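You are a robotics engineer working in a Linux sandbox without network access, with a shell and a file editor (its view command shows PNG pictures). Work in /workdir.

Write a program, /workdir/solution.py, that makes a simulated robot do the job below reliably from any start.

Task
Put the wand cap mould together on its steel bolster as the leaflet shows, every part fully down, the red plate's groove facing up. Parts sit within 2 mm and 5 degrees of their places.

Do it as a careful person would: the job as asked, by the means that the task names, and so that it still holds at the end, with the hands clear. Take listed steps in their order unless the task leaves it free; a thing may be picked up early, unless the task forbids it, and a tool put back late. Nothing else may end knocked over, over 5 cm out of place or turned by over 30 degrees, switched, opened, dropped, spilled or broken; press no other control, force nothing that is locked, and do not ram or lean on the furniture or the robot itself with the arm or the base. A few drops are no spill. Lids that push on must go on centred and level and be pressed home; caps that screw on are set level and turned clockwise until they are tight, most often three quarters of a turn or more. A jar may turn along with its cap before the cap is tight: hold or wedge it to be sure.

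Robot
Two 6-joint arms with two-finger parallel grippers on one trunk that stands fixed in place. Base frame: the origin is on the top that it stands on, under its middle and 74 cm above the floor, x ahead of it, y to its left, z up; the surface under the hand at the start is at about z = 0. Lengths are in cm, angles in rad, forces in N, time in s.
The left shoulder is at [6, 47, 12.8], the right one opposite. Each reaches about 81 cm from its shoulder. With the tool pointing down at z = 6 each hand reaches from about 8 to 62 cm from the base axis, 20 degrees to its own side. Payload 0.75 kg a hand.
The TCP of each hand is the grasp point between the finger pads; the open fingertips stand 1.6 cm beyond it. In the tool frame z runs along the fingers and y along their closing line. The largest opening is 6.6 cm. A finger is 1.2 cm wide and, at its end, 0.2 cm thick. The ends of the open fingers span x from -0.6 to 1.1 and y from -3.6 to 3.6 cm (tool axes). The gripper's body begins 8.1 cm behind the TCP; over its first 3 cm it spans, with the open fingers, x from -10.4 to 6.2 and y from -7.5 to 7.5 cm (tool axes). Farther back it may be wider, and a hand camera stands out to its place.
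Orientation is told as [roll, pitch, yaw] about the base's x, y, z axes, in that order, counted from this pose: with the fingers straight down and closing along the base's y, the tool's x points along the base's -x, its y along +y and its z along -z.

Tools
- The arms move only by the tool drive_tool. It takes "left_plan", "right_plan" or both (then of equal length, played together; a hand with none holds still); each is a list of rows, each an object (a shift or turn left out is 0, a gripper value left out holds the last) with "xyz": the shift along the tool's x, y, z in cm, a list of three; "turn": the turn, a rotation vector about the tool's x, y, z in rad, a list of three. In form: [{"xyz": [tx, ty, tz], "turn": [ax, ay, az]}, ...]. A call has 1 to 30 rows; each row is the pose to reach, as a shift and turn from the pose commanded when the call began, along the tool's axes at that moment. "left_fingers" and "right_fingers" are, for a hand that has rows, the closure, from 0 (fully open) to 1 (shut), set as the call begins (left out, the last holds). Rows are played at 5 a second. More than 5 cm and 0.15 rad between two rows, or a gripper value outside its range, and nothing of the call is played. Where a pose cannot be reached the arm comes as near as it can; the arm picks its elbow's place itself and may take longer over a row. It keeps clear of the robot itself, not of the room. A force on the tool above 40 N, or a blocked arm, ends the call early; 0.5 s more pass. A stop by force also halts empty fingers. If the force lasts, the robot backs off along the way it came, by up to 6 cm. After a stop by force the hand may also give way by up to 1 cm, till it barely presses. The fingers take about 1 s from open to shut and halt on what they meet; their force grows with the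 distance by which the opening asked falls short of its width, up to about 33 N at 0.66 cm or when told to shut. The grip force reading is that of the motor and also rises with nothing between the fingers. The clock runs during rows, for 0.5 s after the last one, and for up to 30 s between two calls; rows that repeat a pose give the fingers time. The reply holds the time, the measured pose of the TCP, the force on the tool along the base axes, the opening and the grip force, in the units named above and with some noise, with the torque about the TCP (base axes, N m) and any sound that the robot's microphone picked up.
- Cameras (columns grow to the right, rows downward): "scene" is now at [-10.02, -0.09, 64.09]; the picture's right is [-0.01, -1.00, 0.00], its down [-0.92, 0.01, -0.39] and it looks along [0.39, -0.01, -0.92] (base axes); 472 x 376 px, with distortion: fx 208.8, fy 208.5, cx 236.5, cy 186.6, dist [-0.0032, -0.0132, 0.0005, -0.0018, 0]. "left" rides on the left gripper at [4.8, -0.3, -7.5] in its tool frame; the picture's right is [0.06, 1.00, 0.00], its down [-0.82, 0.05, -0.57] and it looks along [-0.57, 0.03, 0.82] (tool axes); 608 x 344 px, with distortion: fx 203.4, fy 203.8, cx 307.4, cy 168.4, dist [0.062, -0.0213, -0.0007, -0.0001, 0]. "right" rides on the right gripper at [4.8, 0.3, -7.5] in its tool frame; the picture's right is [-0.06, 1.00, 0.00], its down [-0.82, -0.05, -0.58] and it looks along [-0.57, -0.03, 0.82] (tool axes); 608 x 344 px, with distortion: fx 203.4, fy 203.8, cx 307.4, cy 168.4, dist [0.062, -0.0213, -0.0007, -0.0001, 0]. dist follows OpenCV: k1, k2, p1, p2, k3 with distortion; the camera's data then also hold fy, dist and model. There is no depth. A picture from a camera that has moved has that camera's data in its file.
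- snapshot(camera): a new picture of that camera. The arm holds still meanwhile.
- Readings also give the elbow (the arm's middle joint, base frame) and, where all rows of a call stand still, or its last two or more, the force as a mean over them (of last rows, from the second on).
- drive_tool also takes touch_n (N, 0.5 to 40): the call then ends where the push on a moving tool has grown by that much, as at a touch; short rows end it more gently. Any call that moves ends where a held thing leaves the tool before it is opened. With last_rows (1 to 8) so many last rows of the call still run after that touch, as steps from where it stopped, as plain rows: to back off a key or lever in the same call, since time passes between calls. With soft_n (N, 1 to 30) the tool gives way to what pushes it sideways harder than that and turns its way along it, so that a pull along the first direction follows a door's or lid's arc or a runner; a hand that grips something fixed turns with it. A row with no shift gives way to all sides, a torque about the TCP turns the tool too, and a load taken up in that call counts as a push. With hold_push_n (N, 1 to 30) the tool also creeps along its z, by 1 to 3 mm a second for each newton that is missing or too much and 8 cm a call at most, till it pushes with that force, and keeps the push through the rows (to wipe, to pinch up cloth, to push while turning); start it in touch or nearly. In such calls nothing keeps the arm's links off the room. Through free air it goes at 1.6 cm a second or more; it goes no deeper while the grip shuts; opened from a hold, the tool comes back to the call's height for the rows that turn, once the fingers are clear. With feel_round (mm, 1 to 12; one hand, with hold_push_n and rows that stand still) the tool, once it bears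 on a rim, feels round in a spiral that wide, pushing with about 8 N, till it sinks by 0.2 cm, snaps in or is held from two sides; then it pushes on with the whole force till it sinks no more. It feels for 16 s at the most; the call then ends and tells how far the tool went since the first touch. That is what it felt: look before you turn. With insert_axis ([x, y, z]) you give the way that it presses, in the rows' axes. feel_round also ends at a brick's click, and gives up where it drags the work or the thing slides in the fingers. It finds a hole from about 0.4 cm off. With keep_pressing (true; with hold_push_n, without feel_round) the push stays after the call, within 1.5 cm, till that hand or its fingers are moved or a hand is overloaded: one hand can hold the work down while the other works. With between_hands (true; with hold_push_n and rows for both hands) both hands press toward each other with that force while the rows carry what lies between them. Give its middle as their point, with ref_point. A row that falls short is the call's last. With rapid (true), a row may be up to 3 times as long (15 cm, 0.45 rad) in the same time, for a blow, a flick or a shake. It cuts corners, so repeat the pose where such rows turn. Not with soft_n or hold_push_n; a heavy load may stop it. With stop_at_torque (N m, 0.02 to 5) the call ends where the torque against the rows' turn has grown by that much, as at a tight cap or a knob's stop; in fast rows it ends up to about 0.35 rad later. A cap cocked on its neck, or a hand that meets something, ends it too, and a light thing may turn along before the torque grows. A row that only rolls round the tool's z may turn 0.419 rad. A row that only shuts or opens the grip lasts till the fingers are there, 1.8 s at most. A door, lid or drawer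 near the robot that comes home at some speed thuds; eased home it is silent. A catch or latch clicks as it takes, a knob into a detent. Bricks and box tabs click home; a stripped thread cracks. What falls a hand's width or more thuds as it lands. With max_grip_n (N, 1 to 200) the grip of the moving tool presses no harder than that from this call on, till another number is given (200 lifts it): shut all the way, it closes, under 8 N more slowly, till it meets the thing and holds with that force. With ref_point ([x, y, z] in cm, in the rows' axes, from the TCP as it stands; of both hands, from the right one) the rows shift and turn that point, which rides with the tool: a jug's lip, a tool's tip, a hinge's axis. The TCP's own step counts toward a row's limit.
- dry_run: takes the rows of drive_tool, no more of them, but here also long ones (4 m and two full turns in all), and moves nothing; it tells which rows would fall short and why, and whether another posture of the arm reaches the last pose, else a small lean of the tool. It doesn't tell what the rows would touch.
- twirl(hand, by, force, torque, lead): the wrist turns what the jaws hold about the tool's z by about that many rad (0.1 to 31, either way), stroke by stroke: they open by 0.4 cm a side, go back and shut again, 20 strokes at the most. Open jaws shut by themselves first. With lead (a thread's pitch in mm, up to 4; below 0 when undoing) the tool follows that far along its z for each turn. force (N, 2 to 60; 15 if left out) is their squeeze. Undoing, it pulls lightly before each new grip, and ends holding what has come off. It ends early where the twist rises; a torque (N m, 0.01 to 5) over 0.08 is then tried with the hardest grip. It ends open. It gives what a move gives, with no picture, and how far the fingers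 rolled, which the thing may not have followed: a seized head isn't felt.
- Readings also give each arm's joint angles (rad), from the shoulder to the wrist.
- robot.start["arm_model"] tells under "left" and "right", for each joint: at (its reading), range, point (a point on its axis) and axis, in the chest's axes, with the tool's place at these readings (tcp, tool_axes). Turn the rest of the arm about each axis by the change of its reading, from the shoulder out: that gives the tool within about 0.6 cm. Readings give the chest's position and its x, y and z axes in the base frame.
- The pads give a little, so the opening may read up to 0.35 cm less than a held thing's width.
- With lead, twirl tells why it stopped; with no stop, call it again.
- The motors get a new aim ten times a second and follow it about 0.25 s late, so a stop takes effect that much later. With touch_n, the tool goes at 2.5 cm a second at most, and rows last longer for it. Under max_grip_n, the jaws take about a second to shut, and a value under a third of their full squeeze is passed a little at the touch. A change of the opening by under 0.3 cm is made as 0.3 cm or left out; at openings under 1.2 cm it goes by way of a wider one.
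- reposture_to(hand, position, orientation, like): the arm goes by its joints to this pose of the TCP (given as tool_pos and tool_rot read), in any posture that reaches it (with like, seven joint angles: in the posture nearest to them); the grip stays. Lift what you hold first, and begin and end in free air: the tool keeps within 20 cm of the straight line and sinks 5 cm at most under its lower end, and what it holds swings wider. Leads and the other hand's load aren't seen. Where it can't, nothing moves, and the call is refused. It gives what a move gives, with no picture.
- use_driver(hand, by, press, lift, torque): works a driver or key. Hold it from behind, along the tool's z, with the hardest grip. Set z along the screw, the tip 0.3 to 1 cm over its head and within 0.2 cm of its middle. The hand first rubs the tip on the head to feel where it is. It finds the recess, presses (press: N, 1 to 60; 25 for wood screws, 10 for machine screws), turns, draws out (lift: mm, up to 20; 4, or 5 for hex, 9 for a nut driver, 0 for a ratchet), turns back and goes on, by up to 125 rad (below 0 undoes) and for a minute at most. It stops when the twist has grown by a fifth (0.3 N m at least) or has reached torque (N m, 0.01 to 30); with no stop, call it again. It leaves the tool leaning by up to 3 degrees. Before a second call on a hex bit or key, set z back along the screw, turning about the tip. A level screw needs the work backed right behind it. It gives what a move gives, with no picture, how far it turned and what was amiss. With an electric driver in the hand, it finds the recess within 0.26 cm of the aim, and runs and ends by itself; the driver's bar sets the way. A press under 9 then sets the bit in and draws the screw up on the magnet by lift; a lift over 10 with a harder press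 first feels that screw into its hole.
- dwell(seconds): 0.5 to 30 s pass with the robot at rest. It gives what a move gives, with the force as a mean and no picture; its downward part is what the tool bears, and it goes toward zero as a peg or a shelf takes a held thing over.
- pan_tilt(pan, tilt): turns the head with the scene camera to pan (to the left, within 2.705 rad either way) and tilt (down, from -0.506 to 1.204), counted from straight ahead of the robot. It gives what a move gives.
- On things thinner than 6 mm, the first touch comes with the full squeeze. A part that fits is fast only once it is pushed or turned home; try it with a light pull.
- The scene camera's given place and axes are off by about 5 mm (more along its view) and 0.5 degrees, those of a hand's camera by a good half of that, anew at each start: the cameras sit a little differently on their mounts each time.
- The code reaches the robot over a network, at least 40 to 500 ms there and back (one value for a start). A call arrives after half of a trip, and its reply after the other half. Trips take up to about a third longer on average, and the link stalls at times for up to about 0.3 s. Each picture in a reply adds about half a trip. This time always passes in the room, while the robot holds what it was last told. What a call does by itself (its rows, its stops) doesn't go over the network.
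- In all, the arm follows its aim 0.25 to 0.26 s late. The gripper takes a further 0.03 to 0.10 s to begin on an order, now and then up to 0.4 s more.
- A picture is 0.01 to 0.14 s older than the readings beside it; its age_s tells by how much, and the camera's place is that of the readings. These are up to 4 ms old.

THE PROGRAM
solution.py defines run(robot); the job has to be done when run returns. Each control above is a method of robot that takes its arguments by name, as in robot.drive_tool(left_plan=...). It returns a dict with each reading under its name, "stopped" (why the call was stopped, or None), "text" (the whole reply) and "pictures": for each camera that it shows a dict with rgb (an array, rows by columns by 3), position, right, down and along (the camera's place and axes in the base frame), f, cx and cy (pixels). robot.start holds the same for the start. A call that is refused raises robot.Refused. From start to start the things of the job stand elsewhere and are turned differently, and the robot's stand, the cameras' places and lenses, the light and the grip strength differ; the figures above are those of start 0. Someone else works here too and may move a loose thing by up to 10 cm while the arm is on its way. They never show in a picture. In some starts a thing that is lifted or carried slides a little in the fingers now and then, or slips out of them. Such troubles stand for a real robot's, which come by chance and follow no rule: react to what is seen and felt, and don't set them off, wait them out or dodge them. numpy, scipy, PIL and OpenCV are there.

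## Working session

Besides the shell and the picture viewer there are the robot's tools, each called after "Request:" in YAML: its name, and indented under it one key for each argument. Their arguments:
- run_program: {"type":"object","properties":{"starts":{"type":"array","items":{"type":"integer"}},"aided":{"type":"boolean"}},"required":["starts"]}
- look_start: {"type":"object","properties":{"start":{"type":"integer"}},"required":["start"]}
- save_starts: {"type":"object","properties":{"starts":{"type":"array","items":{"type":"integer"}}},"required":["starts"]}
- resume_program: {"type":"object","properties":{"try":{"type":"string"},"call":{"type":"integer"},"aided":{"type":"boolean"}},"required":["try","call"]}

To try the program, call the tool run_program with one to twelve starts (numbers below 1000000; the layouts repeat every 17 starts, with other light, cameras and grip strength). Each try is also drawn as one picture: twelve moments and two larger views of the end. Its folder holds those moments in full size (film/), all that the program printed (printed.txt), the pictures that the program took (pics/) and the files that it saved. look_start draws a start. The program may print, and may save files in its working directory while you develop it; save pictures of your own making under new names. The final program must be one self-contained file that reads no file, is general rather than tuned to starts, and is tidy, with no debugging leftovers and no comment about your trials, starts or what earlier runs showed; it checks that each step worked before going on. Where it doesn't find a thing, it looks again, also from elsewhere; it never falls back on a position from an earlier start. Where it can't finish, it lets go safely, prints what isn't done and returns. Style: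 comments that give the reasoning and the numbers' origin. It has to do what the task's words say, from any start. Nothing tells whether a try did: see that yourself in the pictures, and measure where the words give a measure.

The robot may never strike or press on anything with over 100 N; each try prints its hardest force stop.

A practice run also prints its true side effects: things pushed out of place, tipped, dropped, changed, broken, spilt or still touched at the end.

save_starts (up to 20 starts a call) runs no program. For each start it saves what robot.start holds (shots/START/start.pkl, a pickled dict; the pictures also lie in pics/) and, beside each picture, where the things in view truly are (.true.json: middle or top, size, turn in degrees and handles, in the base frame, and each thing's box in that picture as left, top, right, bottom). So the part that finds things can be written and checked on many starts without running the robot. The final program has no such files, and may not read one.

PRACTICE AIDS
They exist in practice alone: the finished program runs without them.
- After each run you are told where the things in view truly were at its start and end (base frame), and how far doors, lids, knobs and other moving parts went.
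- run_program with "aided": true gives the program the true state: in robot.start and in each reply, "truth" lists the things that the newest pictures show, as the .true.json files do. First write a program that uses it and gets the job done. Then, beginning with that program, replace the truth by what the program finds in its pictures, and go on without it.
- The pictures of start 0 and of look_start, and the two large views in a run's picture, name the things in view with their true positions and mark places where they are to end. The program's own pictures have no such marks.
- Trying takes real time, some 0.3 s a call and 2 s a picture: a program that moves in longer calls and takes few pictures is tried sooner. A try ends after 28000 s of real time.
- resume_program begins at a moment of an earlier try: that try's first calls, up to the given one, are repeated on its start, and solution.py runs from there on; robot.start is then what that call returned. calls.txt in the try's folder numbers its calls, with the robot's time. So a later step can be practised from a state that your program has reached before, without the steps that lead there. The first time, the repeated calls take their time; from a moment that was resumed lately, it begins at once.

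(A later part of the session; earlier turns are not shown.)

```bash
cd /workdir && cat src/p2_vision.py
```

```text
# ----------------------------------------------------------------------------------------------
# Fitting shapes to the edges in a picture
# ----------------------------------------------------------------------------------------------

BORDER = 60         # the widest search, in pixels


def edge_directions(image):
    gx, gy = cv2.Sobel(image, -1, 1, 0) / 8, cv2.Sobel(image, -1, 0, 1) / 8
    field = np.dstack([(gx * gx - gy * gy).sum(2), 2 * (gx * gy).sum(2)])
    return field / (np.linalg.norm(field, axis=2, keepdims=True) + 0.03 ** 2)


def doubled(normals):
    """Directions as doubled angles, so that an edge counts the same whichever side is lighter."""
    return np.stack([normals[..., 0] ** 2 - normals[..., 1] ** 2, 2 * normals.prod(-1)], -1).astype(np.float32)


def camera_pose(picture):
    axes = np.c_[picture['right'], picture['down'], picture['along']]
    return frame(Rotation.from_matrix(axes).as_matrix(), picture['position'])


class View:
    """A picture with its camera, and the fingers that stand in it."""

    def __init__(self, picture, pose, fingers=()):
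        self.picture, self.rgb, self.pose, self.fingers = picture, picture['rgb'], pose, list(fingers)
        self.size = np.array(self.rgb.shape[1::-1])
        self.focus = np.array([picture['f'], picture.get('fy', picture['f'])])
        self.centre = np.array([picture['cx'], picture['cy']])
        self.lens = np.array(picture.get('dist', np.zeros(5)), float)
        self.explained = np.zeros(self.rgb.shape[:2], np.float32)       # 1 along the edges of known things

    @cached_property
    def log(self):
        """In logarithms an edge is as strong in the shade as in the light; the 25 keeps grain down."""
        return cv2.GaussianBlur(np.log(self.rgb.astype(np.float32) + 25), (0, 0), 0.7)

    @cached_property
    def directions(self):
        """Per pixel, the direction of the edge there as a doubled angle, weighted by its clarity."""
        return edge_directions(self.log)

    @cached_property
    def soft_directions(self):
        return np.pad(cv2.GaussianBlur(self.directions, (0, 0), 1.3), ((BORDER, BORDER), (BORDER, BORDER), (0, 0)))

    @cached_property
    def tones(self):
        """The tone of each pixel.  The mat is told by its green."""
        L = np.log(cv2.GaussianBlur(self.rgb.astype(np.float32), (0, 0), 0.7) + 5)
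        tones = np.dstack([L.mean(2), L[..., 0] - L[..., 1], L[..., 2] - L[..., 1]])
        green = (tones[..., 0] > 3.5) & (tones[..., 1] < -0.25) & (np.abs(tones[..., 2] + 0.22) < 0.2)
        return tones - (np.median(tones[green], axis=0) if green.mean() > 0.01 else np.float32([4.7, -0.46, -0.17]))

    def shift_by(self, T):
        self.pose, self.fingers = T @ self.pose, [(solid, T @ pose) for solid, pose in self.fingers]

    def likeness(self, tone):
        """How like the tone each pixel is, from 0 to 1.  Strong colours scatter more."""
        scatter = np.float32([0.4] + [0.08 + 0.2 * math.hypot(tone[1] - 0.44, tone[2] - 0.14)] * 2)
        return np.exp(-0.5 * (((self.tones - np.float32(tone)) / scatter) ** 2).sum(2))

    def silhouette(self, bodies):
        mask = np.zeros(self.rgb.shape[:2], np.uint8)
        for solid, pose in bodies:
            corners = moved(pose, solid.corners)
            if moved(inverse(self.pose), corners)[:, 2].min() > 1:
                cv2.fillConvexPoly(mask, cv2.convexHull(self.pixels(corners).round().astype(np.int32)), 1)
        return mask > 0

    def contrast(self, shape, pose):
        """How much more like a part's tone the picture is within its outline than round it."""
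        mask = self.silhouette([(solid, pose) for solid in shape.solids]).astype(np.uint8)
        core, around = cv2.erode(mask, np.ones((5, 5))), cv2.dilate(mask, np.ones((15, 15))) - cv2.dilate(mask, np.ones((5, 5)))
        free, likeness = ~self.silhouette(self.fingers), self.likeness(shape.tone)
        return np.subtract(*((likeness * zone)[free].sum() / (zone[free].sum() + 1.0) for zone in (core, around)))

    def pixels(self, points):
        P = moved(inverse(self.pose), points)
        depth = np.maximum(P[..., 2], 1e-3)
        x, y = P[..., 0] / depth, P[..., 1] / depth
        k1, k2, p1, p2, k3 = self.lens
        r = np.minimum(x * x + y * y, 3.3)      # beyond the picture's corners the polynomial folds back
        return np.stack([x * k + 2 * p1 * x * y + p2 * (r + 2 * x * x),
                         y * k + 2 * p2 * x * y + p1 * (r + 2 * y * y)], -1) * self.focus + self.centre

    def ground(self, pixels, height):
        """The points at the given height that the pixels show."""
        flat = ((np.array(pixels, float) - self.centre) / self.focus).reshape(-1, 1, 2)
        flat = cv2.undistortPoints(flat, np.eye(3), self.lens).reshape(-1, 2)
        rays = np.c_[flat, np.ones(len(flat))] @ self.pose[:3, :3].T
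        return self.pose[:3, 3] + rays * ((height - self.pose[2, 3]) / np.minimum(rays[:, 2:], -1e-3))

    def inside(self, pixels):
        return ((pixels > 3) & (pixels < self.size - 4)).all(-1)

    def sample(self, image, pixels):
        grid = pixels.reshape(-1, pixels.shape[-2], 2).astype(np.float32)
        values = cv2.remap(image, grid, None, cv2.INTER_LINEAR, borderMode=cv2.BORDER_REPLICATE)
        return values.reshape(pixels.shape[:-1] + image.shape[2:])

    def visible(self, points, others, own=()):
        """Which points are in the picture and hidden neither by their own thing nor by another."""
        seen, eye = self.inside(self.pixels(points)), self.pose[:3, 3]
        middle = points.mean(0)
        way, wide = middle - eye, np.linalg.norm(points - middle, axis=1).max()
        for bodies, margin in ((own, -0.03), (others, 0.08), (self.fingers, 0.12)):
            for solid, pose in bodies:
                centre = moved(pose, solid.middle) - eye
                if seen.any() and length(centre - way * min(1, max(0, centre @ way / (way @ way)))) < solid.radius + wide + 0.2:
                    back = inverse(pose)
                    seen[seen] = ~solid.hides(moved(back, eye), moved(back, points[seen]), margin)
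        return seen

    def edges(self, shape, pose, others):
        """The shape's edge points that this view can see, in the shape's own frame."""
        found = []
        for part, place, own in shape.parts:
            edges = part.edges(moved(inverse(pose @ place), self.pose[:3, 3]))
            edges = np.c_[moved(place, edges[:, :3]), edges[:, 3:] @ place[:3, :3].T]
            own = [(solid, pose @ where) for solid, where in own]
            found.append(edges[self.visible(moved(pose, edges[:, :3]), others, own)])
        return np.vstack(found)

    def trace(self, edges, pose, offsets=0):
        """Where edge points fall in the picture, and the unit normals of the edges there."""
        at = self.pixels(moved(pose, edges[:, :3]) + offsets)
        along = unit(self.pixels(moved(pose, edges[:, :3] + 0.01 * edges[:, 3:]) + offsets) - at)
        return at, along[..., ::-1] * (1, -1)

    def nearest_edges(self, at, normals, reach):
        """Along each normal: how far the likeliest edge is, and how clear it is (0 to 1)."""
        steps = np.arange(-reach - 1, reach + 1.01, 0.5)
        points = at[:, None] + steps[:, None] * normals[:, None]
        along = normals[:, None, ::-1] * (1, -1)
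        profile = sum(self.sample(self.log, points + k * along) for k in (-1, 0, 1)) / 3
        slope = np.linalg.norm(profile[:, 2:] - profile[:, :-2], axis=2)
        peak = (slope[:, 1:-1] >= slope[:, :-2]) & (slope[:, 1:-1] > slope[:, 2:])
        merit = peak * np.sqrt(slope[:, 1:-1]) * np.exp(-0.85 * (steps[2:-2] / reach) ** 2)
        best, rows = merit.argmax(1), np.arange(len(at))
        a, b, c = (slope[rows, best + k] for k in range(3))
        distance = steps[best + 2] + 0.25 * (a - c) / np.minimum(a - 2 * b + c, -1e-6)
        return distance, np.clip(b / 0.08, 0, 1) * peak.any(1)

    def best_shift(self, at, normals, reach):
        """The shift of the picture, up to reach pixels, at which most edge points find an edge."""
        total, n = 0, 2 * reach + 1
        for (x, y), direction in zip(np.round(at).astype(int) + BORDER - reach, doubled(normals)):
            total = total + self.soft_directions[y:y + n, x:x + n] @ direction
        y, x = np.unravel_index(total.argmax(), total.shape)
        return total.max() / (len(at) + 20), np.array([x, y]) - reach

    def knots(self):
        """Pixels round which edges run in all directions, as they do round a small part."""
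        field = self.directions * (1 - cv2.dilate(self.silhouette(self.fingers).astype(np.uint8), np.ones((9, 9))))[..., None]
        mixed = cv2.GaussianBlur(np.linalg.norm(field, axis=2), (0, 0), 6) - np.linalg.norm(cv2.GaussianBlur(field, (0, 0), 6), axis=2)
        return np.argwhere((mixed == cv2.dilate(mixed, np.ones((17, 17)))) & (mixed > 0.33))[:, ::-1]

    def agreement(self, shape, pose, others):
        """How well the picture's edges run along those of a turned part: weighted sums, and their
        weights, for its two ends and two sides.  Rims within its outline are faint and count less."""
        edges = self.edges(shape, pose, others)
        if len(edges) < 25:
            return np.zeros((2, 4))
        eye = moved(inverse(pose), self.pose[:3, 3])
        within = np.any([solid.hides(eye, 2 * edges[:, :3] - eye, -0.07) for solid in shape.solids], axis=0)
        at, normals = self.trace(edges, pose)
        foot, top = self.pixels(moved(pose, [(0, 0, 0), (0, 0, shape.height)]))
        outward = normals * np.sign(((at - (foot + top) / 2) * normals).sum(1, keepdims=True))
        quarters = np.round((np.arctan2(*outward.T) - math.atan2(*(top - foot))) / (math.pi / 2)).astype(int) % 4
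        at = at[None] + self.best_shift(at, normals, 4)[1]
        weights = np.where(within, 0.3, 1) * (1 - self.sample(self.explained, at)[0])
        agree = (self.sample(self.directions, at)[0] * doubled(normals)).sum(1)
        return np.array([np.bincount(quarters, weights * agree, 4), np.bincount(quarters, weights, 4)])


class Fit:
    """A pose found in pictures.  support is the share of the visible edge points that lie on an
    edge; information is the inverse covariance that the pictures alone give the pose."""

    def __init__(self, pose, support=0.0, count=0, information=np.zeros((6, 6))):
        self.pose, self.support, self.count, self.information = pose, support, count, information


# Edge points scatter by 0.3 px, but neighbours share their errors: each is counted as 1 px.
def pull(targets, pose, expected, stiffness, tolerance):
    """Moves the pose till its edge points lie on their targets, tied to the expected pose."""
    for _ in range(3):
        information, force = np.zeros((6, 6)), np.zeros(6)
        for view, points, goals, normals, weights in targets:
            at = view.pixels(moved(pose, points))
            misses = ((goals - at) * normals).sum(1)
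            nudged = view.pixels(moved(pose, points + 1e-3 * np.eye(3)[:, None]))
            slopes = ((nudged - at) * normals).sum(2).T / 1e-3
            J = np.c_[slopes, np.cross(points, slopes)]
            w = weights / (1 + (misses / tolerance) ** 2)
            information += J.T @ (J * w[:, None])
            force += J.T @ (w * misses)
        force += stiffness @ step_of(inverse(pose) @ expected)
        pose = pose @ motion(np.linalg.solve(information + stiffness, force))
    return pose, information


def spread(deviations, about=np.eye(4)):
    """The stiffness that ties a pose to its expectation, from the standard deviations of its
    shifts along, and turns about, the axes of a frame within the shape."""
    back = about[:3, :3].T
    lever = np.block([[back, back @ np.cross(np.eye(3), about[:3, 3]).T], [np.zeros((3, 3)), back]])
    return lever.T @ np.diag(np.array(deviations, float) ** -2) @ lever


def fit(views, shape, expected, stiffness, others=(), reaches=(4, 3, 2, 1.5), start=None):
    """Fits the shape to the edges within reach of where it is expected."""
    pose = expected if start is None else start
    result = Fit(pose)
    for k, reach in enumerate(reaches):
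        if k < 3:
            seen = [(view, view.edges(shape, pose, others)) for view in views]
            seen = [(view, edges) for view, edges in seen if len(edges) >= 8]
        if not seen:
            return Fit(expected)
        targets = []
        for view, edges in seen:
            at, normals = view.trace(edges, pose)
            distance, clarity = view.nearest_edges(at, normals, reach)
            targets.append((view, edges[:, :3], at + distance[:, None] * normals, normals, clarity))
        pose, information = pull(targets, pose, expected, stiffness, reach / 3)
        hits = np.concatenate([clarity * (np.abs(((goals - view.pixels(moved(pose, points))) * normals).sum(1)) < 0.8)
                               for view, points, goals, normals, clarity in targets])
        result = Fit(pose, hits.mean(), len(hits), information)
    return result


def search(view, shape, expected, stiffness, others, reach, variants=(np.eye(4),)):
    """Like fit, for a shape that may be up to reach pixels from where it is expected."""
    best = None
    for variant in variants:
        pose = expected @ variant
        edges = view.edges(shape, pose, others)
        if len(edges) >= 8:
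            at, normals = view.trace(edges, pose)
            score, offset = view.best_shift(at, normals, reach)
            if best is None or score > best[0]:
                best = score, pose, (view, edges[:, :3], at + offset, normals, np.ones(len(at)))
    if best is None:
        return Fit(expected)
    start = pull([best[2]], best[1], expected, stiffness, 1e3)[0]
    return fit([view], shape, expected, stiffness, others, (6, 4, 3, 2, 1.5) if reach > 20 else (4, 3, 2, 1.5), start)


def scan(view, shape, likeness, attitude, yaws):
    """The place and yaw, anywhere on the table, at which a slab best matches in colour and edges."""
    places = np.array(list(itertools.product(np.arange(2, 66, 0.5), np.arange(-58, 58, 0.5), [0])))

    def colour(points, places):
        return view.sample(likeness, view.pixels(points + places[:, None])).mean(1)

    near = cv2.dilate(cv2.blur(likeness, (3, 3)), np.ones((13, 13), np.uint8))
    middles = view.sample(near, view.pixels(moved(attitude, (0, 0, shape.height)) + places[:, None]))[:, 0]
    places = places[middles >= 0.5 * middles.max()]
    best = 0.0, np.eye(4)
    for pose in (turn('z', yaw) @ attitude for yaw in yaws):
        colours = colour(moved(pose, shape.face), places) - 0.7 * colour(moved(pose, shape.outer), places)
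        few = np.argsort(-colours)[:150]
        at, normals = view.trace(shape.outline[::len(shape.outline) // 90], pose, places[few, None])
        scores = colours[few] + (view.sample(view.soft_directions, at + BORDER) * doubled(normals)).sum(2).mean(1)
        best = max(best, (scores.max(), shift(*places[few[scores.argmax()]]) @ pose), key=lambda option: option[0])
    return best
```

```bash
cd /workdir && cat src/p3_arm.py src/p4_world.py
```

```text
# ----------------------------------------------------------------------------------------------
# The arms
# ----------------------------------------------------------------------------------------------

# Links and joint ranges as in robot.start["arm_model"]: waist, shoulder, elbow, forearm roll,
# wrist pitch, tool roll.  The upper arm is bent by BEND at the elbow.  The ranges leave room
# for the joints' lag and keep away from the stretched elbow and wrist; past a waist angle of
# 1.35, dry_run reports that the arm would meet the robot's body.
UPPER_ARM, FOREARM, HAND, BEND = 30.594, 30.0, 20.0, 0.1974
LOWEST = np.array([-1.3, -1.6, 0.45, -2.4, 0.2, -3.0])
HIGHEST = np.array([1.335, 1.18, 2.95, 2.4, 2.15, 3.0])
DOWN = frame(np.diag([-1.0, 1.0, -1.0]))        # the tool's axes at roll = pitch = yaw = 0

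# The joints are springs with friction.  Measured from commands against readings: stiffness in
# N m / rad, half the dead band in rad, and how far the arm's own weight pulls each joint, in rad
# for each kg m that it bears.
STIFFNESS = np.array([100, 115, 200, 33, 67, 60])
DEAD_BAND = np.array([0.003, 0.010, 0.007, 0.003, 0.004, 0.004])
DEAD_BAND_GROWTH = np.array([0, 0.013, 0.002, 0, 0, 0])
DROOP = np.array([0, 0.032, 0, 0.05, 0.05, 0])
# How far each kind of error may be expected to go: the joints' zeros (rad), the give of shoulder,
# elbow and wrist that the motors do not see (rad / kg m), the arm's foot, and the camera's mount.
ERROR_SIZES = np.array([0.04] * 6 + [0.03, 0.06, 0.2] + [0.3] * 3 + [0.01] * 3 + [0.03] * 3 + [0.004] * 3)


def tool_at(x, y, z, yaw=0.0, lean=0.0):
    """A tool pose; a positive lean puts the wrist toward the hand camera's side."""
    return lying_at(x, y, z, yaw) @ turn('y', -lean) @ DOWN


def leeway(q):
    """How far the joints are from the nearest end of their ranges."""
    return min((q - LOWEST).min(), (HIGHEST - q).min())


def twists_about(T):
    """The six small motions along and about the axes of T, as rows (velocity at the origin, spin)."""
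    axes = T[:3, :3].T
    return np.block([[axes, np.zeros((3, 3))], [np.cross(T[:3, 3], axes), axes]])


class Arm:
    """One arm: its kinematics, its calibration, and a driver that makes up for the joints' lag."""

    def __init__(self, robot, side):
        self.robot, self.side = robot, side
        self.mirror = -1 if side == 'left' else 1
        self.shoulder = shift(6, -47 * self.mirror, 12.8)
        self.errors = np.zeros(len(ERROR_SIZES))
        self.load = 0.0
        self.held, self.grip = None, None       # the thing in the fingers and its pose in the tool frame
        self.read(robot.start)
        self.picture = picture = robot.start['pictures'][side]
        self.told_mount = inverse(self.chain(self.q)[-1]) @ camera_pose(picture)
        self.mount = self.told_mount
        self.find_mount(picture)
        # For each joint: the estimated offset of its command and its dead band, and their covariance.
        self.slack = np.c_[np.zeros(6), DEAD_BAND]
        self.doubt = np.array([np.diag([0.005, 0.002]) ** 2] * 6)
        self.heading = np.zeros(6)
        self.aim = self.q + 0.6 * self.lag(self.q, self.heading)       # friction holds part of the droop

    def find_mount(self, picture):
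        """The camera sits some millimetres off its nominal place; the open fingers show by how much."""
        found = search(View(picture, self.told_mount), FingerEdges(), np.eye(4), spread([0.3] * 3 + [0.003] * 3, self.told_mount),
                       (), 22, [shift(z=z) for z in (-0.5, 0, 0.5)])
        self.mount_found = found.support > 0.85
        if self.mount_found:
            self.mount = inverse(found.pose) @ self.told_mount

    # Kinematics

    def chain(self, q):
        """The frames of the six joints and of the tool, for ideal links."""
        waist = self.shoulder @ turn('z', self.mirror * q[0])
        upper = waist @ turn('y', q[1] + BEND)
        elbow = upper @ shift(z=UPPER_ARM) @ turn('y', q[2] - BEND)
        forearm = elbow @ shift(z=FOREARM) @ turn('z', self.mirror * q[3])
        wrist = forearm @ turn('y', q[4])
        tool = wrist @ shift(z=HAND) @ turn('z', self.mirror * q[5])
        return waist, upper, elbow, forearm, wrist, tool

    def unchain(self, tool):
        """The joint angles that put the ideal tool there, or as near as the stretched arm gets."""
        x, y, z = tool[:3, 3] - tool[:3, 2] * HAND - self.shoulder[:3, 3]
        cosine = (x * x + y * y + z * z - UPPER_ARM ** 2 - FOREARM ** 2) / (2 * UPPER_ARM * FOREARM)
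        waist, knee = math.atan2(y, x), math.acos(min(1.0, max(-1.0, cosine)))
        upper = math.atan2(math.hypot(x, y), z) - math.atan2(FOREARM * math.sin(knee), UPPER_ARM + FOREARM * math.cos(knee))
        M = (turn('z', waist) @ turn('y', upper + knee))[:3, :3].T @ tool[:3, :3]
        return np.array([self.mirror * waist, upper - BEND, knee + BEND, self.mirror * math.atan2(M[1, 2], M[0, 2]),
                         math.acos(min(1.0, max(-1.0, M[2, 2]))), self.mirror * math.atan2(M[2, 1], -M[2, 0])])

    def moments(self, q, load):
        """The kg m that gravity puts on each joint: of the arm's own weight, and of the load."""
        upper, fore = math.sin(q[1] + BEND), math.sin(q[1] + q[2])
        hand = fore * math.cos(q[4]) + math.cos(q[1] + q[2]) * math.sin(q[4]) * math.cos(q[3])
        roll, pitch = fore * math.sin(q[4]) * -math.sin(q[3]), hand
        own = np.array([0, 0.63 * upper + 0.35 * fore + 0.09 * hand, 0.35 * fore + 0.09 * hand, 0.09 * roll, 0.09 * pitch, 0])
        return own, load * np.array([0, 0.31 * upper + 0.3 * fore + 0.21 * hand, 0.3 * fore + 0.21 * hand, 0.21 * roll, 0.21 * pitch, 0])

    def true_angles(self, q, load):
        angles = q + self.errors[:6]
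        angles[[1, 2, 4]] += self.errors[6:9] * sum(self.moments(q, load))[[1, 2, 4]]
        return angles

    def foot(self):
        return self.shoulder @ motion(self.errors[9:15]) @ inverse(self.shoulder)

    def tool(self, q=None):
        """Where the tool truly is at these readings."""
        return self.foot() @ self.chain(self.true_angles(self.q if q is None else q, self.load))[-1]

    def angles_for(self, tool, load=None):
        """The readings at which the tool truly is there."""
        load = self.load if load is None else load
        q = wanted = self.unchain(inverse(self.foot()) @ tool)
        for _ in range(2):
            q = q + wanted - self.true_angles(q, load)
        return q

    def joint_twists(self, frames):
        spins = np.array([T[:3, k] for T, k in zip(frames, (2, 1, 1, 2, 1, 2))])
        spins[[0, 3, 5]] *= self.mirror
        return np.c_[np.cross([T[:3, 3] for T in frames], spins), spins]

    def firmness(self):
        """The N with which a blocked tool presses for each cm that it is commanded further down:
        about 10 over the mould, but 50 near the shoulder.  The 2.2 is from the force readings."""
        frames = self.chain(self.q)
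        twists = self.joint_twists(frames)
        levers = (twists[:, :3] + np.cross(twists[:, 3:], frames[-1][:3, 3])) / 100
        return 2.2 * np.linalg.inv(levers.T @ (levers / STIFFNESS[:, None]))[2, 2] / 100

    def camera(self, q, load):
        """Where the camera truly is, and the twist that each of the errors gives it."""
        frames = self.foot() @ self.chain(self.true_angles(q, load))
        tips = frames[-1] @ shift(z=TIP)
        joints = self.joint_twists(frames)
        give = joints[[1, 2, 4]] * sum(self.moments(q, load))[[1, 2, 4], None]
        pose = tips @ motion(self.errors[15:]) @ shift(z=-TIP) @ self.mount
        return pose, np.vstack([joints, give, twists_about(self.shoulder), twists_about(tips)])

    def look(self):
        picture = self.robot.snapshot(camera=self.side)['pictures'][self.side]
        if not self.mount_found and self.opening > OPEN - 0.05:
            self.find_mount(picture)
        self.q = self.unchain(camera_pose(picture) @ inverse(self.told_mount))
        return self.view_of(picture)

    def view_of(self, picture):
        note('look', self.side, self.q, self.load, self.opening, self.errors.copy(), self.mount)
        return View(picture, self.camera(self.q, self.load)[0], finger_bodies(self.tool(), self.opening))

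    def preview(self, q):
        """The view that the hand would have at these readings; only its geometry counts."""
        return View(self.picture, self.camera(q, self.load)[0], finger_bodies(self.tool(q), self.opening))

    # Driving

    def read(self, reply):
        rotation = Rotation.from_euler('xyz', reply[self.side + '_tool_rot']).as_matrix()
        self.q = self.unchain(frame(rotation, reply[self.side + '_tool_pos']) @ DOWN)
        self.opening, self.posture = reply[self.side + '_gripper_width'], reply[self.side + '_joint angles']

    def lag(self, q, heading):
        """How far the command has to lead each joint at q to move it along its heading."""
        own, load = self.moments(q, self.load)
        band = self.slack[:, 1] + DEAD_BAND_GROWTH * np.abs(own + load)
        return self.slack[:, 0] + heading * band - DROOP * own - 9.8 * load / STIFFNESS

    def plan_of(self, aims):
        back = inverse(self.chain(self.aim)[-1])
        rows, spin = [], np.zeros(3)
        for aim in aims:
            step = step_of(back @ self.chain(aim)[-1])
            # Past half a turn the rotation vector has to grow on rather than flip.
            spin = min(step[3:], step[3:] - 2 * math.pi * unit(step[3:]), key=lambda v: length(v - spin))
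            rows.append({'xyz': step[:3].tolist(), 'turn': spin.tolist()})
        return {self.side + '_plan': rows}

    def can_follow(self, path):
        """Asks the robot whether the path keeps clear of its own body and its other arm."""
        path = [path[k] for k in np.unique(np.linspace(0, len(path) - 1, 24).round().astype(int))]
        reply = self.robot.dry_run(**self.plan_of([q + self.lag(q, 0) for q in path]))
        return not any('fall short' in key for key in reply)

    def send(self, aims, **options):
        """Plays the commanded joint angles as rows, in steps of under 5 cm and 0.15 rad."""
        rows, last = [], self.aim
        for aim in aims:
            step = step_of(inverse(self.chain(last)[-1]) @ self.chain(aim)[-1])
            count = int(max(length(step[:3]) / 4.5, length(step[3:]) / 0.13)) + 1
            rows += list(np.linspace(last, aim, count + 1)[1:])
            last = aim
        for k in range(0, len(rows), 22):       # 22 rows turn by less than half a turn
            reply = self.robot.drive_tool(**self.plan_of(rows[k:k + 22]), **options)
            self.read(reply)
            self.aim = rows[k:k + 22][-1]
            short = [str(reply[key]) for key in reply if 'out of reach' in key]
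            if reply['stopped'] or short:
                # The robot has dropped the rest of the rows and commands about where it stands.
                self.aim, self.heading = self.q.copy(), np.zeros(6)
                self.doubt[:, 0, 0] += 0.005 ** 2
                raise Trouble(f"the {self.side} arm was stopped: {reply['stopped'] or short[0]}")

    def anchor(self):
        """Rows count from the last command, which no reading tells.  Only reposture_to takes an
        absolute pose, so it is used, in free air and on the spot, to make that command known."""
        self.heading, self.slack[:, 0] = np.zeros(6), 0
        self.aim = self.q + self.lag(self.q, self.heading)
        pose = self.chain(self.aim)[-1] @ DOWN
        self.read(self.robot.reposture_to(hand=self.side, position=pose[:3, 3].tolist(), like=list(self.posture),
                                          orientation=Rotation.from_matrix(pose[:3, :3]).as_euler('xyz').tolist()))
        self.doubt = np.array([np.diag([0.003, 0.002]) ** 2] * 6)

    def follow(self, path, free=True):
        """Takes the joints along a path of readings.  A joint that need not move keeps its command,
        so that friction holds it.  In free air, what a joint misses corrects the model of its lag."""
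        start, at, aims = self.q, self.q, []
        used = np.zeros(6, bool)
        for goal in path:
            moves = np.abs(goal - at) > 0.0007
            heading = np.where(moves, np.sign(goal - at), self.heading)
            if not aims and (heading != self.heading).any():
                aims.append(np.where(moves, at + self.lag(at, 0.8 * heading), self.aim))    # takes up the slack
            self.heading, at, used = heading, np.where(moves, goal, at), used | moves
            aims.append(np.where(used, at + self.lag(at, heading), self.aim))
        self.send(aims + aims[-1:])
        note('follow', self.side, start, at, self.q, self.aim, self.heading, self.slack.copy(), self.load, free)
        travel = np.abs(self.q - start)
        for j in np.flatnonzero(used & free):
            miss = at[j] - self.q[j] + 0.001 * self.heading[j] * (travel[j] < 0.0004)
            self.doubt[j] += np.diag([0.0007 ** 2 + min(0.01 * travel.max(), 0.003) ** 2, 0.0002 ** 2])
            H = np.array([1, self.heading[j]])
            gain = self.doubt[j] @ H / (H @ self.doubt[j] @ H + min(0.0015 + 0.02 * travel[j], 0.004) ** 2)
            self.slack[j] += gain * np.clip(miss, -0.015, 0.015)
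            self.doubt[j] -= np.outer(gain, H @ self.doubt[j])

    def move(self, tool, pitch=1.0, free=True):
        """Takes the tool straight there, slowing down toward the end."""
        here = self.tool()
        step = step_of(inverse(here) @ tool)
        count = int(max(length(step[:3]) / pitch, length(step[3:]) / 0.05)) + 2
        shares = np.sin(np.linspace(0, math.pi / 2, count + 1)[1:])
        self.follow([self.angles_for(here @ motion(step * share)) for share in shares], free)

    def step_down(self, tool, free=True):
        """One short step.  The shoulder never goes back: crossing its dead band, which is worth
        2 cm at the tool, would upset the other joints."""
        q = self.angles_for(tool)
        if self.heading[1] > 0 and q[1] - self.q[1] > -0.012:
            q[1] = max(q[1], self.q[1])
        self.follow([q], free)

    def take(self, thing):
        """Notes the thing as held.  The pads have centred it and turned it parallel to themselves."""
        grip = inverse(self.tool()) @ thing.pose
        across = unit(np.array([0, 1, 0]) - grip[1, 2] * grip[:3, 2]) if thing.shape.round else grip[:3, 1] * np.sign(grip[1, 1])
        grip = shift(*PINCH) @ motion(np.r_[0, 0, 0, np.cross(across, (0, 1, 0))]) @ shift(*-PINCH) @ grip
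        self.held, self.grip = thing, shift(y=-grip[1, 3]) @ grip

    def carried(self, q=None):
        return [(solid, self.tool(q) @ self.grip) for solid in self.held.shape.solids] if self.held else []

    def holds(self):
        """The pads give, so the opening reads up to 0.35 cm less than the held thing's width."""
        return self.held is not None and self.opening > self.held.shape.width - 0.45

    def set_fingers(self, opening):
        rows = 3 + round(4 * abs(opening - self.opening) / OPEN)
        self.send([self.aim] * rows, **{self.side + '_fingers': float(np.clip(1 - opening / OPEN, 0, 1))})


# ----------------------------------------------------------------------------------------------
# Calibration
# ----------------------------------------------------------------------------------------------

class Calibration:
    """Finds the arms' errors and the places of the flat things that best explain all sightings."""

    def __init__(self, arms):
        self.arms, self.sightings = list(arms), []
        self.marks = {}         # thing -> the Thing that stands for it where it lay when it was sighted

    def count(self, arm):
        return sum(sighting[0] is arm for sighting in self.sightings)

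    def add(self, arm, view, thing, found):
        mark = self.marks.setdefault(thing, Thing(thing.shape, thing.pose))
        # No single picture is trusted beyond 0.3 mm and 0.1 degrees: the model is no better.
        covariance = np.linalg.inv(found.information + 1e-3 * np.eye(6)) + np.diag([0.03] * 3 + [0.002] * 3) ** 2
        self.sightings.append((arm, arm.q, arm.load, mark, inverse(view.pose) @ found.pose, np.linalg.inv(covariance)))

    def forget(self, thing):
        self.marks.pop(thing, None)

    def solve(self):
        marks = list(dict.fromkeys(sighting[3] for sighting in self.sightings))
        n = len(ERROR_SIZES)
        first = n * len(self.arms)
        for _ in range(3):
            H = np.diag(np.r_[np.tile(ERROR_SIZES, len(self.arms)), np.tile([1.0, 1.0, 0.05], len(marks))] ** -2)
            g = np.r_[np.concatenate([-arm.errors / ERROR_SIZES ** 2 for arm in self.arms]), np.zeros(3 * len(marks))]
            for k, (arm, q, load, mark, seen, weight) in enumerate(self.sightings):
                camera, twists = arm.camera(q, load)
                pose = camera @ seen
                miss = step_of(inverse(pose) @ mark.pose)
                J = np.zeros((6, len(g)))
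                a, m = n * self.arms.index(arm), first + 3 * marks.index(mark)
                J[:3, a:a + n] = ((twists[:, :3] + np.cross(twists[:, 3:], pose[:3, 3])) @ pose[:3, :3]).T
                J[3:, a:a + n] = (twists[:, 3:] @ pose[:3, :3]).T
                J[[0, 1, 5], [m, m + 1, m + 2]] = -1
                weight = weight / math.sqrt(1 + miss @ weight @ miss / 12)      # a wrong fit must not rule
                H += J.T @ weight @ J
                g += J.T @ weight @ miss
            step = np.linalg.solve(H, g)
            for k, arm in enumerate(self.arms):
                arm.errors += step[n * k:n * k + n]
            for mark, (x, y, yaw) in zip(marks, step[first:].reshape(-1, 3)):
                mark.pose = mark.pose @ lying_at(x, y, 0, yaw)
        for thing, mark in self.marks.items():
            thing.pose = mark.pose
```

```bash
cd /workdir && cat src/p5_plan.py
```

```text
# ----------------------------------------------------------------------------------------------
# Planning: what stands in the way, how to get somewhere, where to look from, how to grip
# ----------------------------------------------------------------------------------------------

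TABLE = (block((-60, 120), (-120, 120), (-5, 0)), np.eye(4))
# The trunk with its foot, and round each shoulder the room that the robot's guard keeps free.
ROBOT = [(drum([(6, 0), (6, 2), (3.5, 3), (3.5, 60)]), np.eye(4))] + [
    (drum([(10.5, 0), (10.5, 17)]), shift(6, y)) for y in (-47, 47)]
FOREARM_SKIN = np.vstack([circle(0, 0, -z, 3.2, 8)[:, :3] for z in np.arange(-3, 16, 2.0)])
HOVER = 4.5         # the open hand takes its last look this far above its grip


def opening_for(shape):
    return min(OPEN, shape.width + 1.4)


def hand_hold(shape, around, lean, deeper=0.0):
    """The tool's pose in the frame of the shape that it grips."""
    return tool_at(0, 0, shape.hold, around, lean) @ shift(*-PINCH) @ shift(z=deeper)


class Planner:
    def __init__(self, robot):
        self.arms = [Arm(robot, 'right'), Arm(robot, 'left')]
        self.things = []
        self.screens = []       # bodies that stand in the way but are never fitted

    def bodies(self, *but):
        held = [arm.held for arm in self.arms]
        return [body for thing in self.things if thing not in but and thing not in held for body in thing.bodies()]

    def hand_points(self, arm, q, opening, grip=None, shape=None):
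        frames = arm.foot() @ arm.chain(arm.true_angles(q, arm.load))
        skin = [PALM_SKIN, finger_skin(opening)] + ([] if grip is None else [moved(grip, shape.skin)])
        return np.vstack([moved(frames[-1], np.vstack(skin)), moved(frames[3], FOREARM_SKIN)])

    def room(self, arm, q, opening, *but):
        """The empty hand's clearance at these joint angles."""
        return clearance(self.hand_points(arm, q, opening), self.bodies(*but) + self.screens + ROBOT + [TABLE])

    # Travelling

    def routes(self, arm, goal):
        """Joint paths to the goal that keep clear of things, the lowest and shortest first:
        straight up, across, and straight down."""
        bodies = self.bodies() + self.screens + [TABLE]

        def points(q):
            return self.hand_points(arm, q, arm.opening, arm.grip, arm.held and arm.held.shape)

        def raised(q, height):
            rise = max(0.0, height - points(q)[:, 2].min())
            above = arm.angles_for(shift(z=rise) @ arm.tool(q))
            return above if leeway(above) > 0 else q - (0, rise / 50, 0, 0, 0, 0)

        def leg(a, b):
            count = max(np.abs(b - a).max() / 0.09, length((arm.tool(a) - arm.tool(b))[:3, 3]) / 2.5)
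            shares = (1 - np.cos(np.linspace(0, math.pi, int(1.3 * count) + 3)[1:])) / 2
            return [a + (b - a) * share for share in shares] if count > 0.05 else []

        def clear(path, room):
            return all(clearance(P, bodies) > room and clearance(P, ROBOT) > -0.5 for P in map(points, path[::2]))

        end = arm.angles_for(goal)
        leaving, arriving = (min(1.8, 0.7 * clearance(points(q), bodies) - 0.1) for q in (arm.q, end))
        if length((arm.tool() - goal)[:3, 3]) < 9 and np.abs(end - arm.q).max() < 0.7:
            if clear(leg(arm.q, end), min(leaving, arriving)):
                yield leg(arm.q, end) + [end]
        # A loose part that has not been seen stands 4.5 cm high at most, so crossings stay above that.
        for height, inward in (6.5, 0), (10, 0), (10, 0.5), (14, 0), (14, 1), (20, 1):
            a, b = raised(arm.q, height), raised(end, height)
            middle = raised((a + b) / 2 + inward * np.array([0, -0.35, 0.5, 0, -0.15, 0]), height)
            across = leg(a, b) if length(middle - (a + b) / 2) < 0.02 else leg(a, middle) + leg(middle, b)
            if leeway(middle) > -0.01 and clear(across, 1.8) and clear(leg(arm.q, a), leaving) and clear(leg(b, end), arriving):
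                yield leg(arm.q, a) + across + leg(b, end) + [end]

    def in_the_way(self, arm):
        return length((arm.tool() - self.rest(arm))[:3, 3]) > 6

    def travel(self, arm, goal):
        for other in self.arms:
            if other is not arm and self.in_the_way(other):
                self.drive(other, self.rest(other))
        self.drive(arm, goal)

    def park(self):
        for arm in self.arms:
            if self.in_the_way(arm):
                self.drive(arm, self.rest(arm))

    def drive(self, arm, goal):
        for path in itertools.islice(self.routes(arm, goal), 3):
            if arm.can_follow(path):
                return arm.follow(path)
        raise NoWay(f'no clear way for the {arm.side} arm')

    @staticmethod
    def rest(arm):
        """Where an arm waits, out of the other's way and of the scene camera's view of the table."""
        return tool_at(24, -56 * arm.mirror, 22, -0.4 * arm.mirror)

    # Looking

    def vantage(self, arm, point, distance, slant, bearing, around):
        """A tool pose from which the camera sees the point, that far off and about that far from
        straight above, and much of the points around it.  bearing is the wanted way to the camera."""
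        options = []
        # The fingers cover the sides of the picture's lower half.
        rays = unit(np.array([(0, -0.1, 1), (0, -0.42, 1), (-0.55, -0.4, 1), (0.55, -0.4, 1)])) @ arm.mount[:3, :3].T
        for yaw, lean, ray in itertools.product(np.arange(-180, 180, 20) * DEG, np.array([-30, -18, -5, 10, 25]) * DEG, rays):
            tool = tool_at(0, 0, 0, yaw, lean)
            way = tool[:3, :3] @ ray
            tool[:3, 3] = point - distance * way - tool[:3, :3] @ arm.mount[:3, 3]
            q = arm.angles_for(tool)
            if leeway(q) > 0.03:
                cost = 6 * abs(math.acos(-way[2]) - slant) + 1.5 * unit(way[:2]) @ bearing + 2 * max(0, 0.9 - q[2])
                options.append((cost + 0.4 * np.abs(q - arm.q).max() - 5 * arm.preview(q).visible(around, ()).mean(), tool, q))
        for cost, tool, q in sorted(options, key=lambda option: option[0]):
            points = self.hand_points(arm, q, arm.opening)
            if points[:, 2].min() > 5.5 and clearance(points, self.bodies() + self.screens + ROBOT) > 1.6:
                return tool
        raise NoWay(f'the {arm.side} hand has no place to look from')

    # Gripping

    def reach_cost(self, arm, thing, tool, opening, rise, margin=0.15):
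        """What speaks against bringing the hand straight down to this pose; None if it cannot be.
        Plans are made with more margin than is asked when they are carried out."""
        low, high = arm.angles_for(tool), arm.angles_for(shift(z=rise) @ tool)
        if min(leeway(low), leeway(high)) < 0.2 * margin - 0.02 or abs(low[5] - high[5]) > 1:
            return None
        if self.room(arm, low, opening, thing) < margin - 0.07:
            return None
        # The fingertips end just above what the thing rests on; what counts is the room beside them.
        room = min(self.room(arm, low + (high - low) * up / rise, opening, thing) for up in (0.8, 0.5 * rise, rise))
        if room < margin:
            return None
        return (3 * max(0, 0.9 - room) + 2 * max(0, 1.15 - min(low[2], high[2]))
                + 2 * max(0, 0.2 - min(leeway(low), leeway(high))) + 0.05 * abs(low[5]))

    def picks(self, arm, thing, lean):
        """The cheapest way to grip the thing at this lean to its axis, as (cost, hand_hold)."""
        shape, found = thing.shape, []
        level = math.atan2(thing.pose[2, 1], thing.pose[2, 0])      # turned so, the fingers close level
        for around in level + np.arange(0, 360, 15) * DEG if shape.round else (0, math.pi):
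            for deeper in (0, -0.2, -0.4, -0.55):
                hold = hand_hold(shape, around, lean, deeper)
                tool = thing.pose @ hold
                if tool[2, 2] > -0.58 or abs(tool[2, 1]) > (0.4 if shape is RING else 0.13):
                    break
                cost = self.reach_cost(arm, thing, tool, opening_for(shape), HOVER)
                if cost is not None:
                    found.append((cost - 2 * deeper + 3 * abs(tool[2, 1]), hold))
                    break
                if leeway(arm.angles_for(tool)) < 0.01:
                    break
        return min(found, key=lambda option: option[0], default=None)

    def puts(self, arm, thing, grip, goal, rise, margin=0.15):
        """The cheapest of the goal's equal turns about its axis, as (cost, pose)."""
        shape, found = thing.shape, []
        turns = np.arange(0, 360, 15) * DEG if shape.round else (0, math.pi)
        for pose in (goal @ turn('z', angle) for angle in turns):
            tool = pose @ inverse(grip)
            if tool[2, 2] < -0.58 and abs(tool[2, 1]) < 0.2:
                # A part may be let go a little above its place, where the fingers would touch down first.
                lift = max(0.0, goal[2, 3] + shape.sunk + 0.2 - moved(tool, FINGER_TIP[:2])[:, 2].min())
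                cost = self.reach_cost(arm, thing, shift(z=lift) @ tool, min(OPEN, shape.width + 0.9), max(rise - lift, 2), margin)
                if cost is not None:
                    found.append((cost, pose))
        return min(found, key=lambda option: option[0], default=None)

    def transfer(self, thing, goal, rise):
        """The best (arm, hand_hold) that takes the thing from where it is to the goal, or None."""
        found = []
        upright = tilt_of(thing.pose) < 50 * DEG and tilt_of(goal) < 50 * DEG
        # From -12 degrees the camera sees a held part from nearly above, and still sees its lower
        # end.  The flat ring shows how it is tilted only to a slanting look.
        best = 8 if thing.shape is RING else -12
        leans = sorted((-44, -35, -27, -20, -12, -4, 8, 16, 26, 36, 45), key=lambda lean: abs(lean - best)) if upright else range(-175, 180, 5)
        for arm, lean in itertools.product(self.arms, np.array(leans) * DEG):
            cost = 1.5 * abs(lean - best * DEG) * upright + 0.01 * length((thing.pose - arm.shoulder)[:2, 3])
            if found and cost > min(option[0] for option in found):
                continue
            pick = self.picks(arm, thing, lean)
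            put = pick and self.puts(arm, thing, inverse(pick[1]), goal, rise)
            if put:
                found.append((cost + pick[0] + put[0], arm, pick[1]))
        return min(found, key=lambda option: option[0])[1:] if found else None
```

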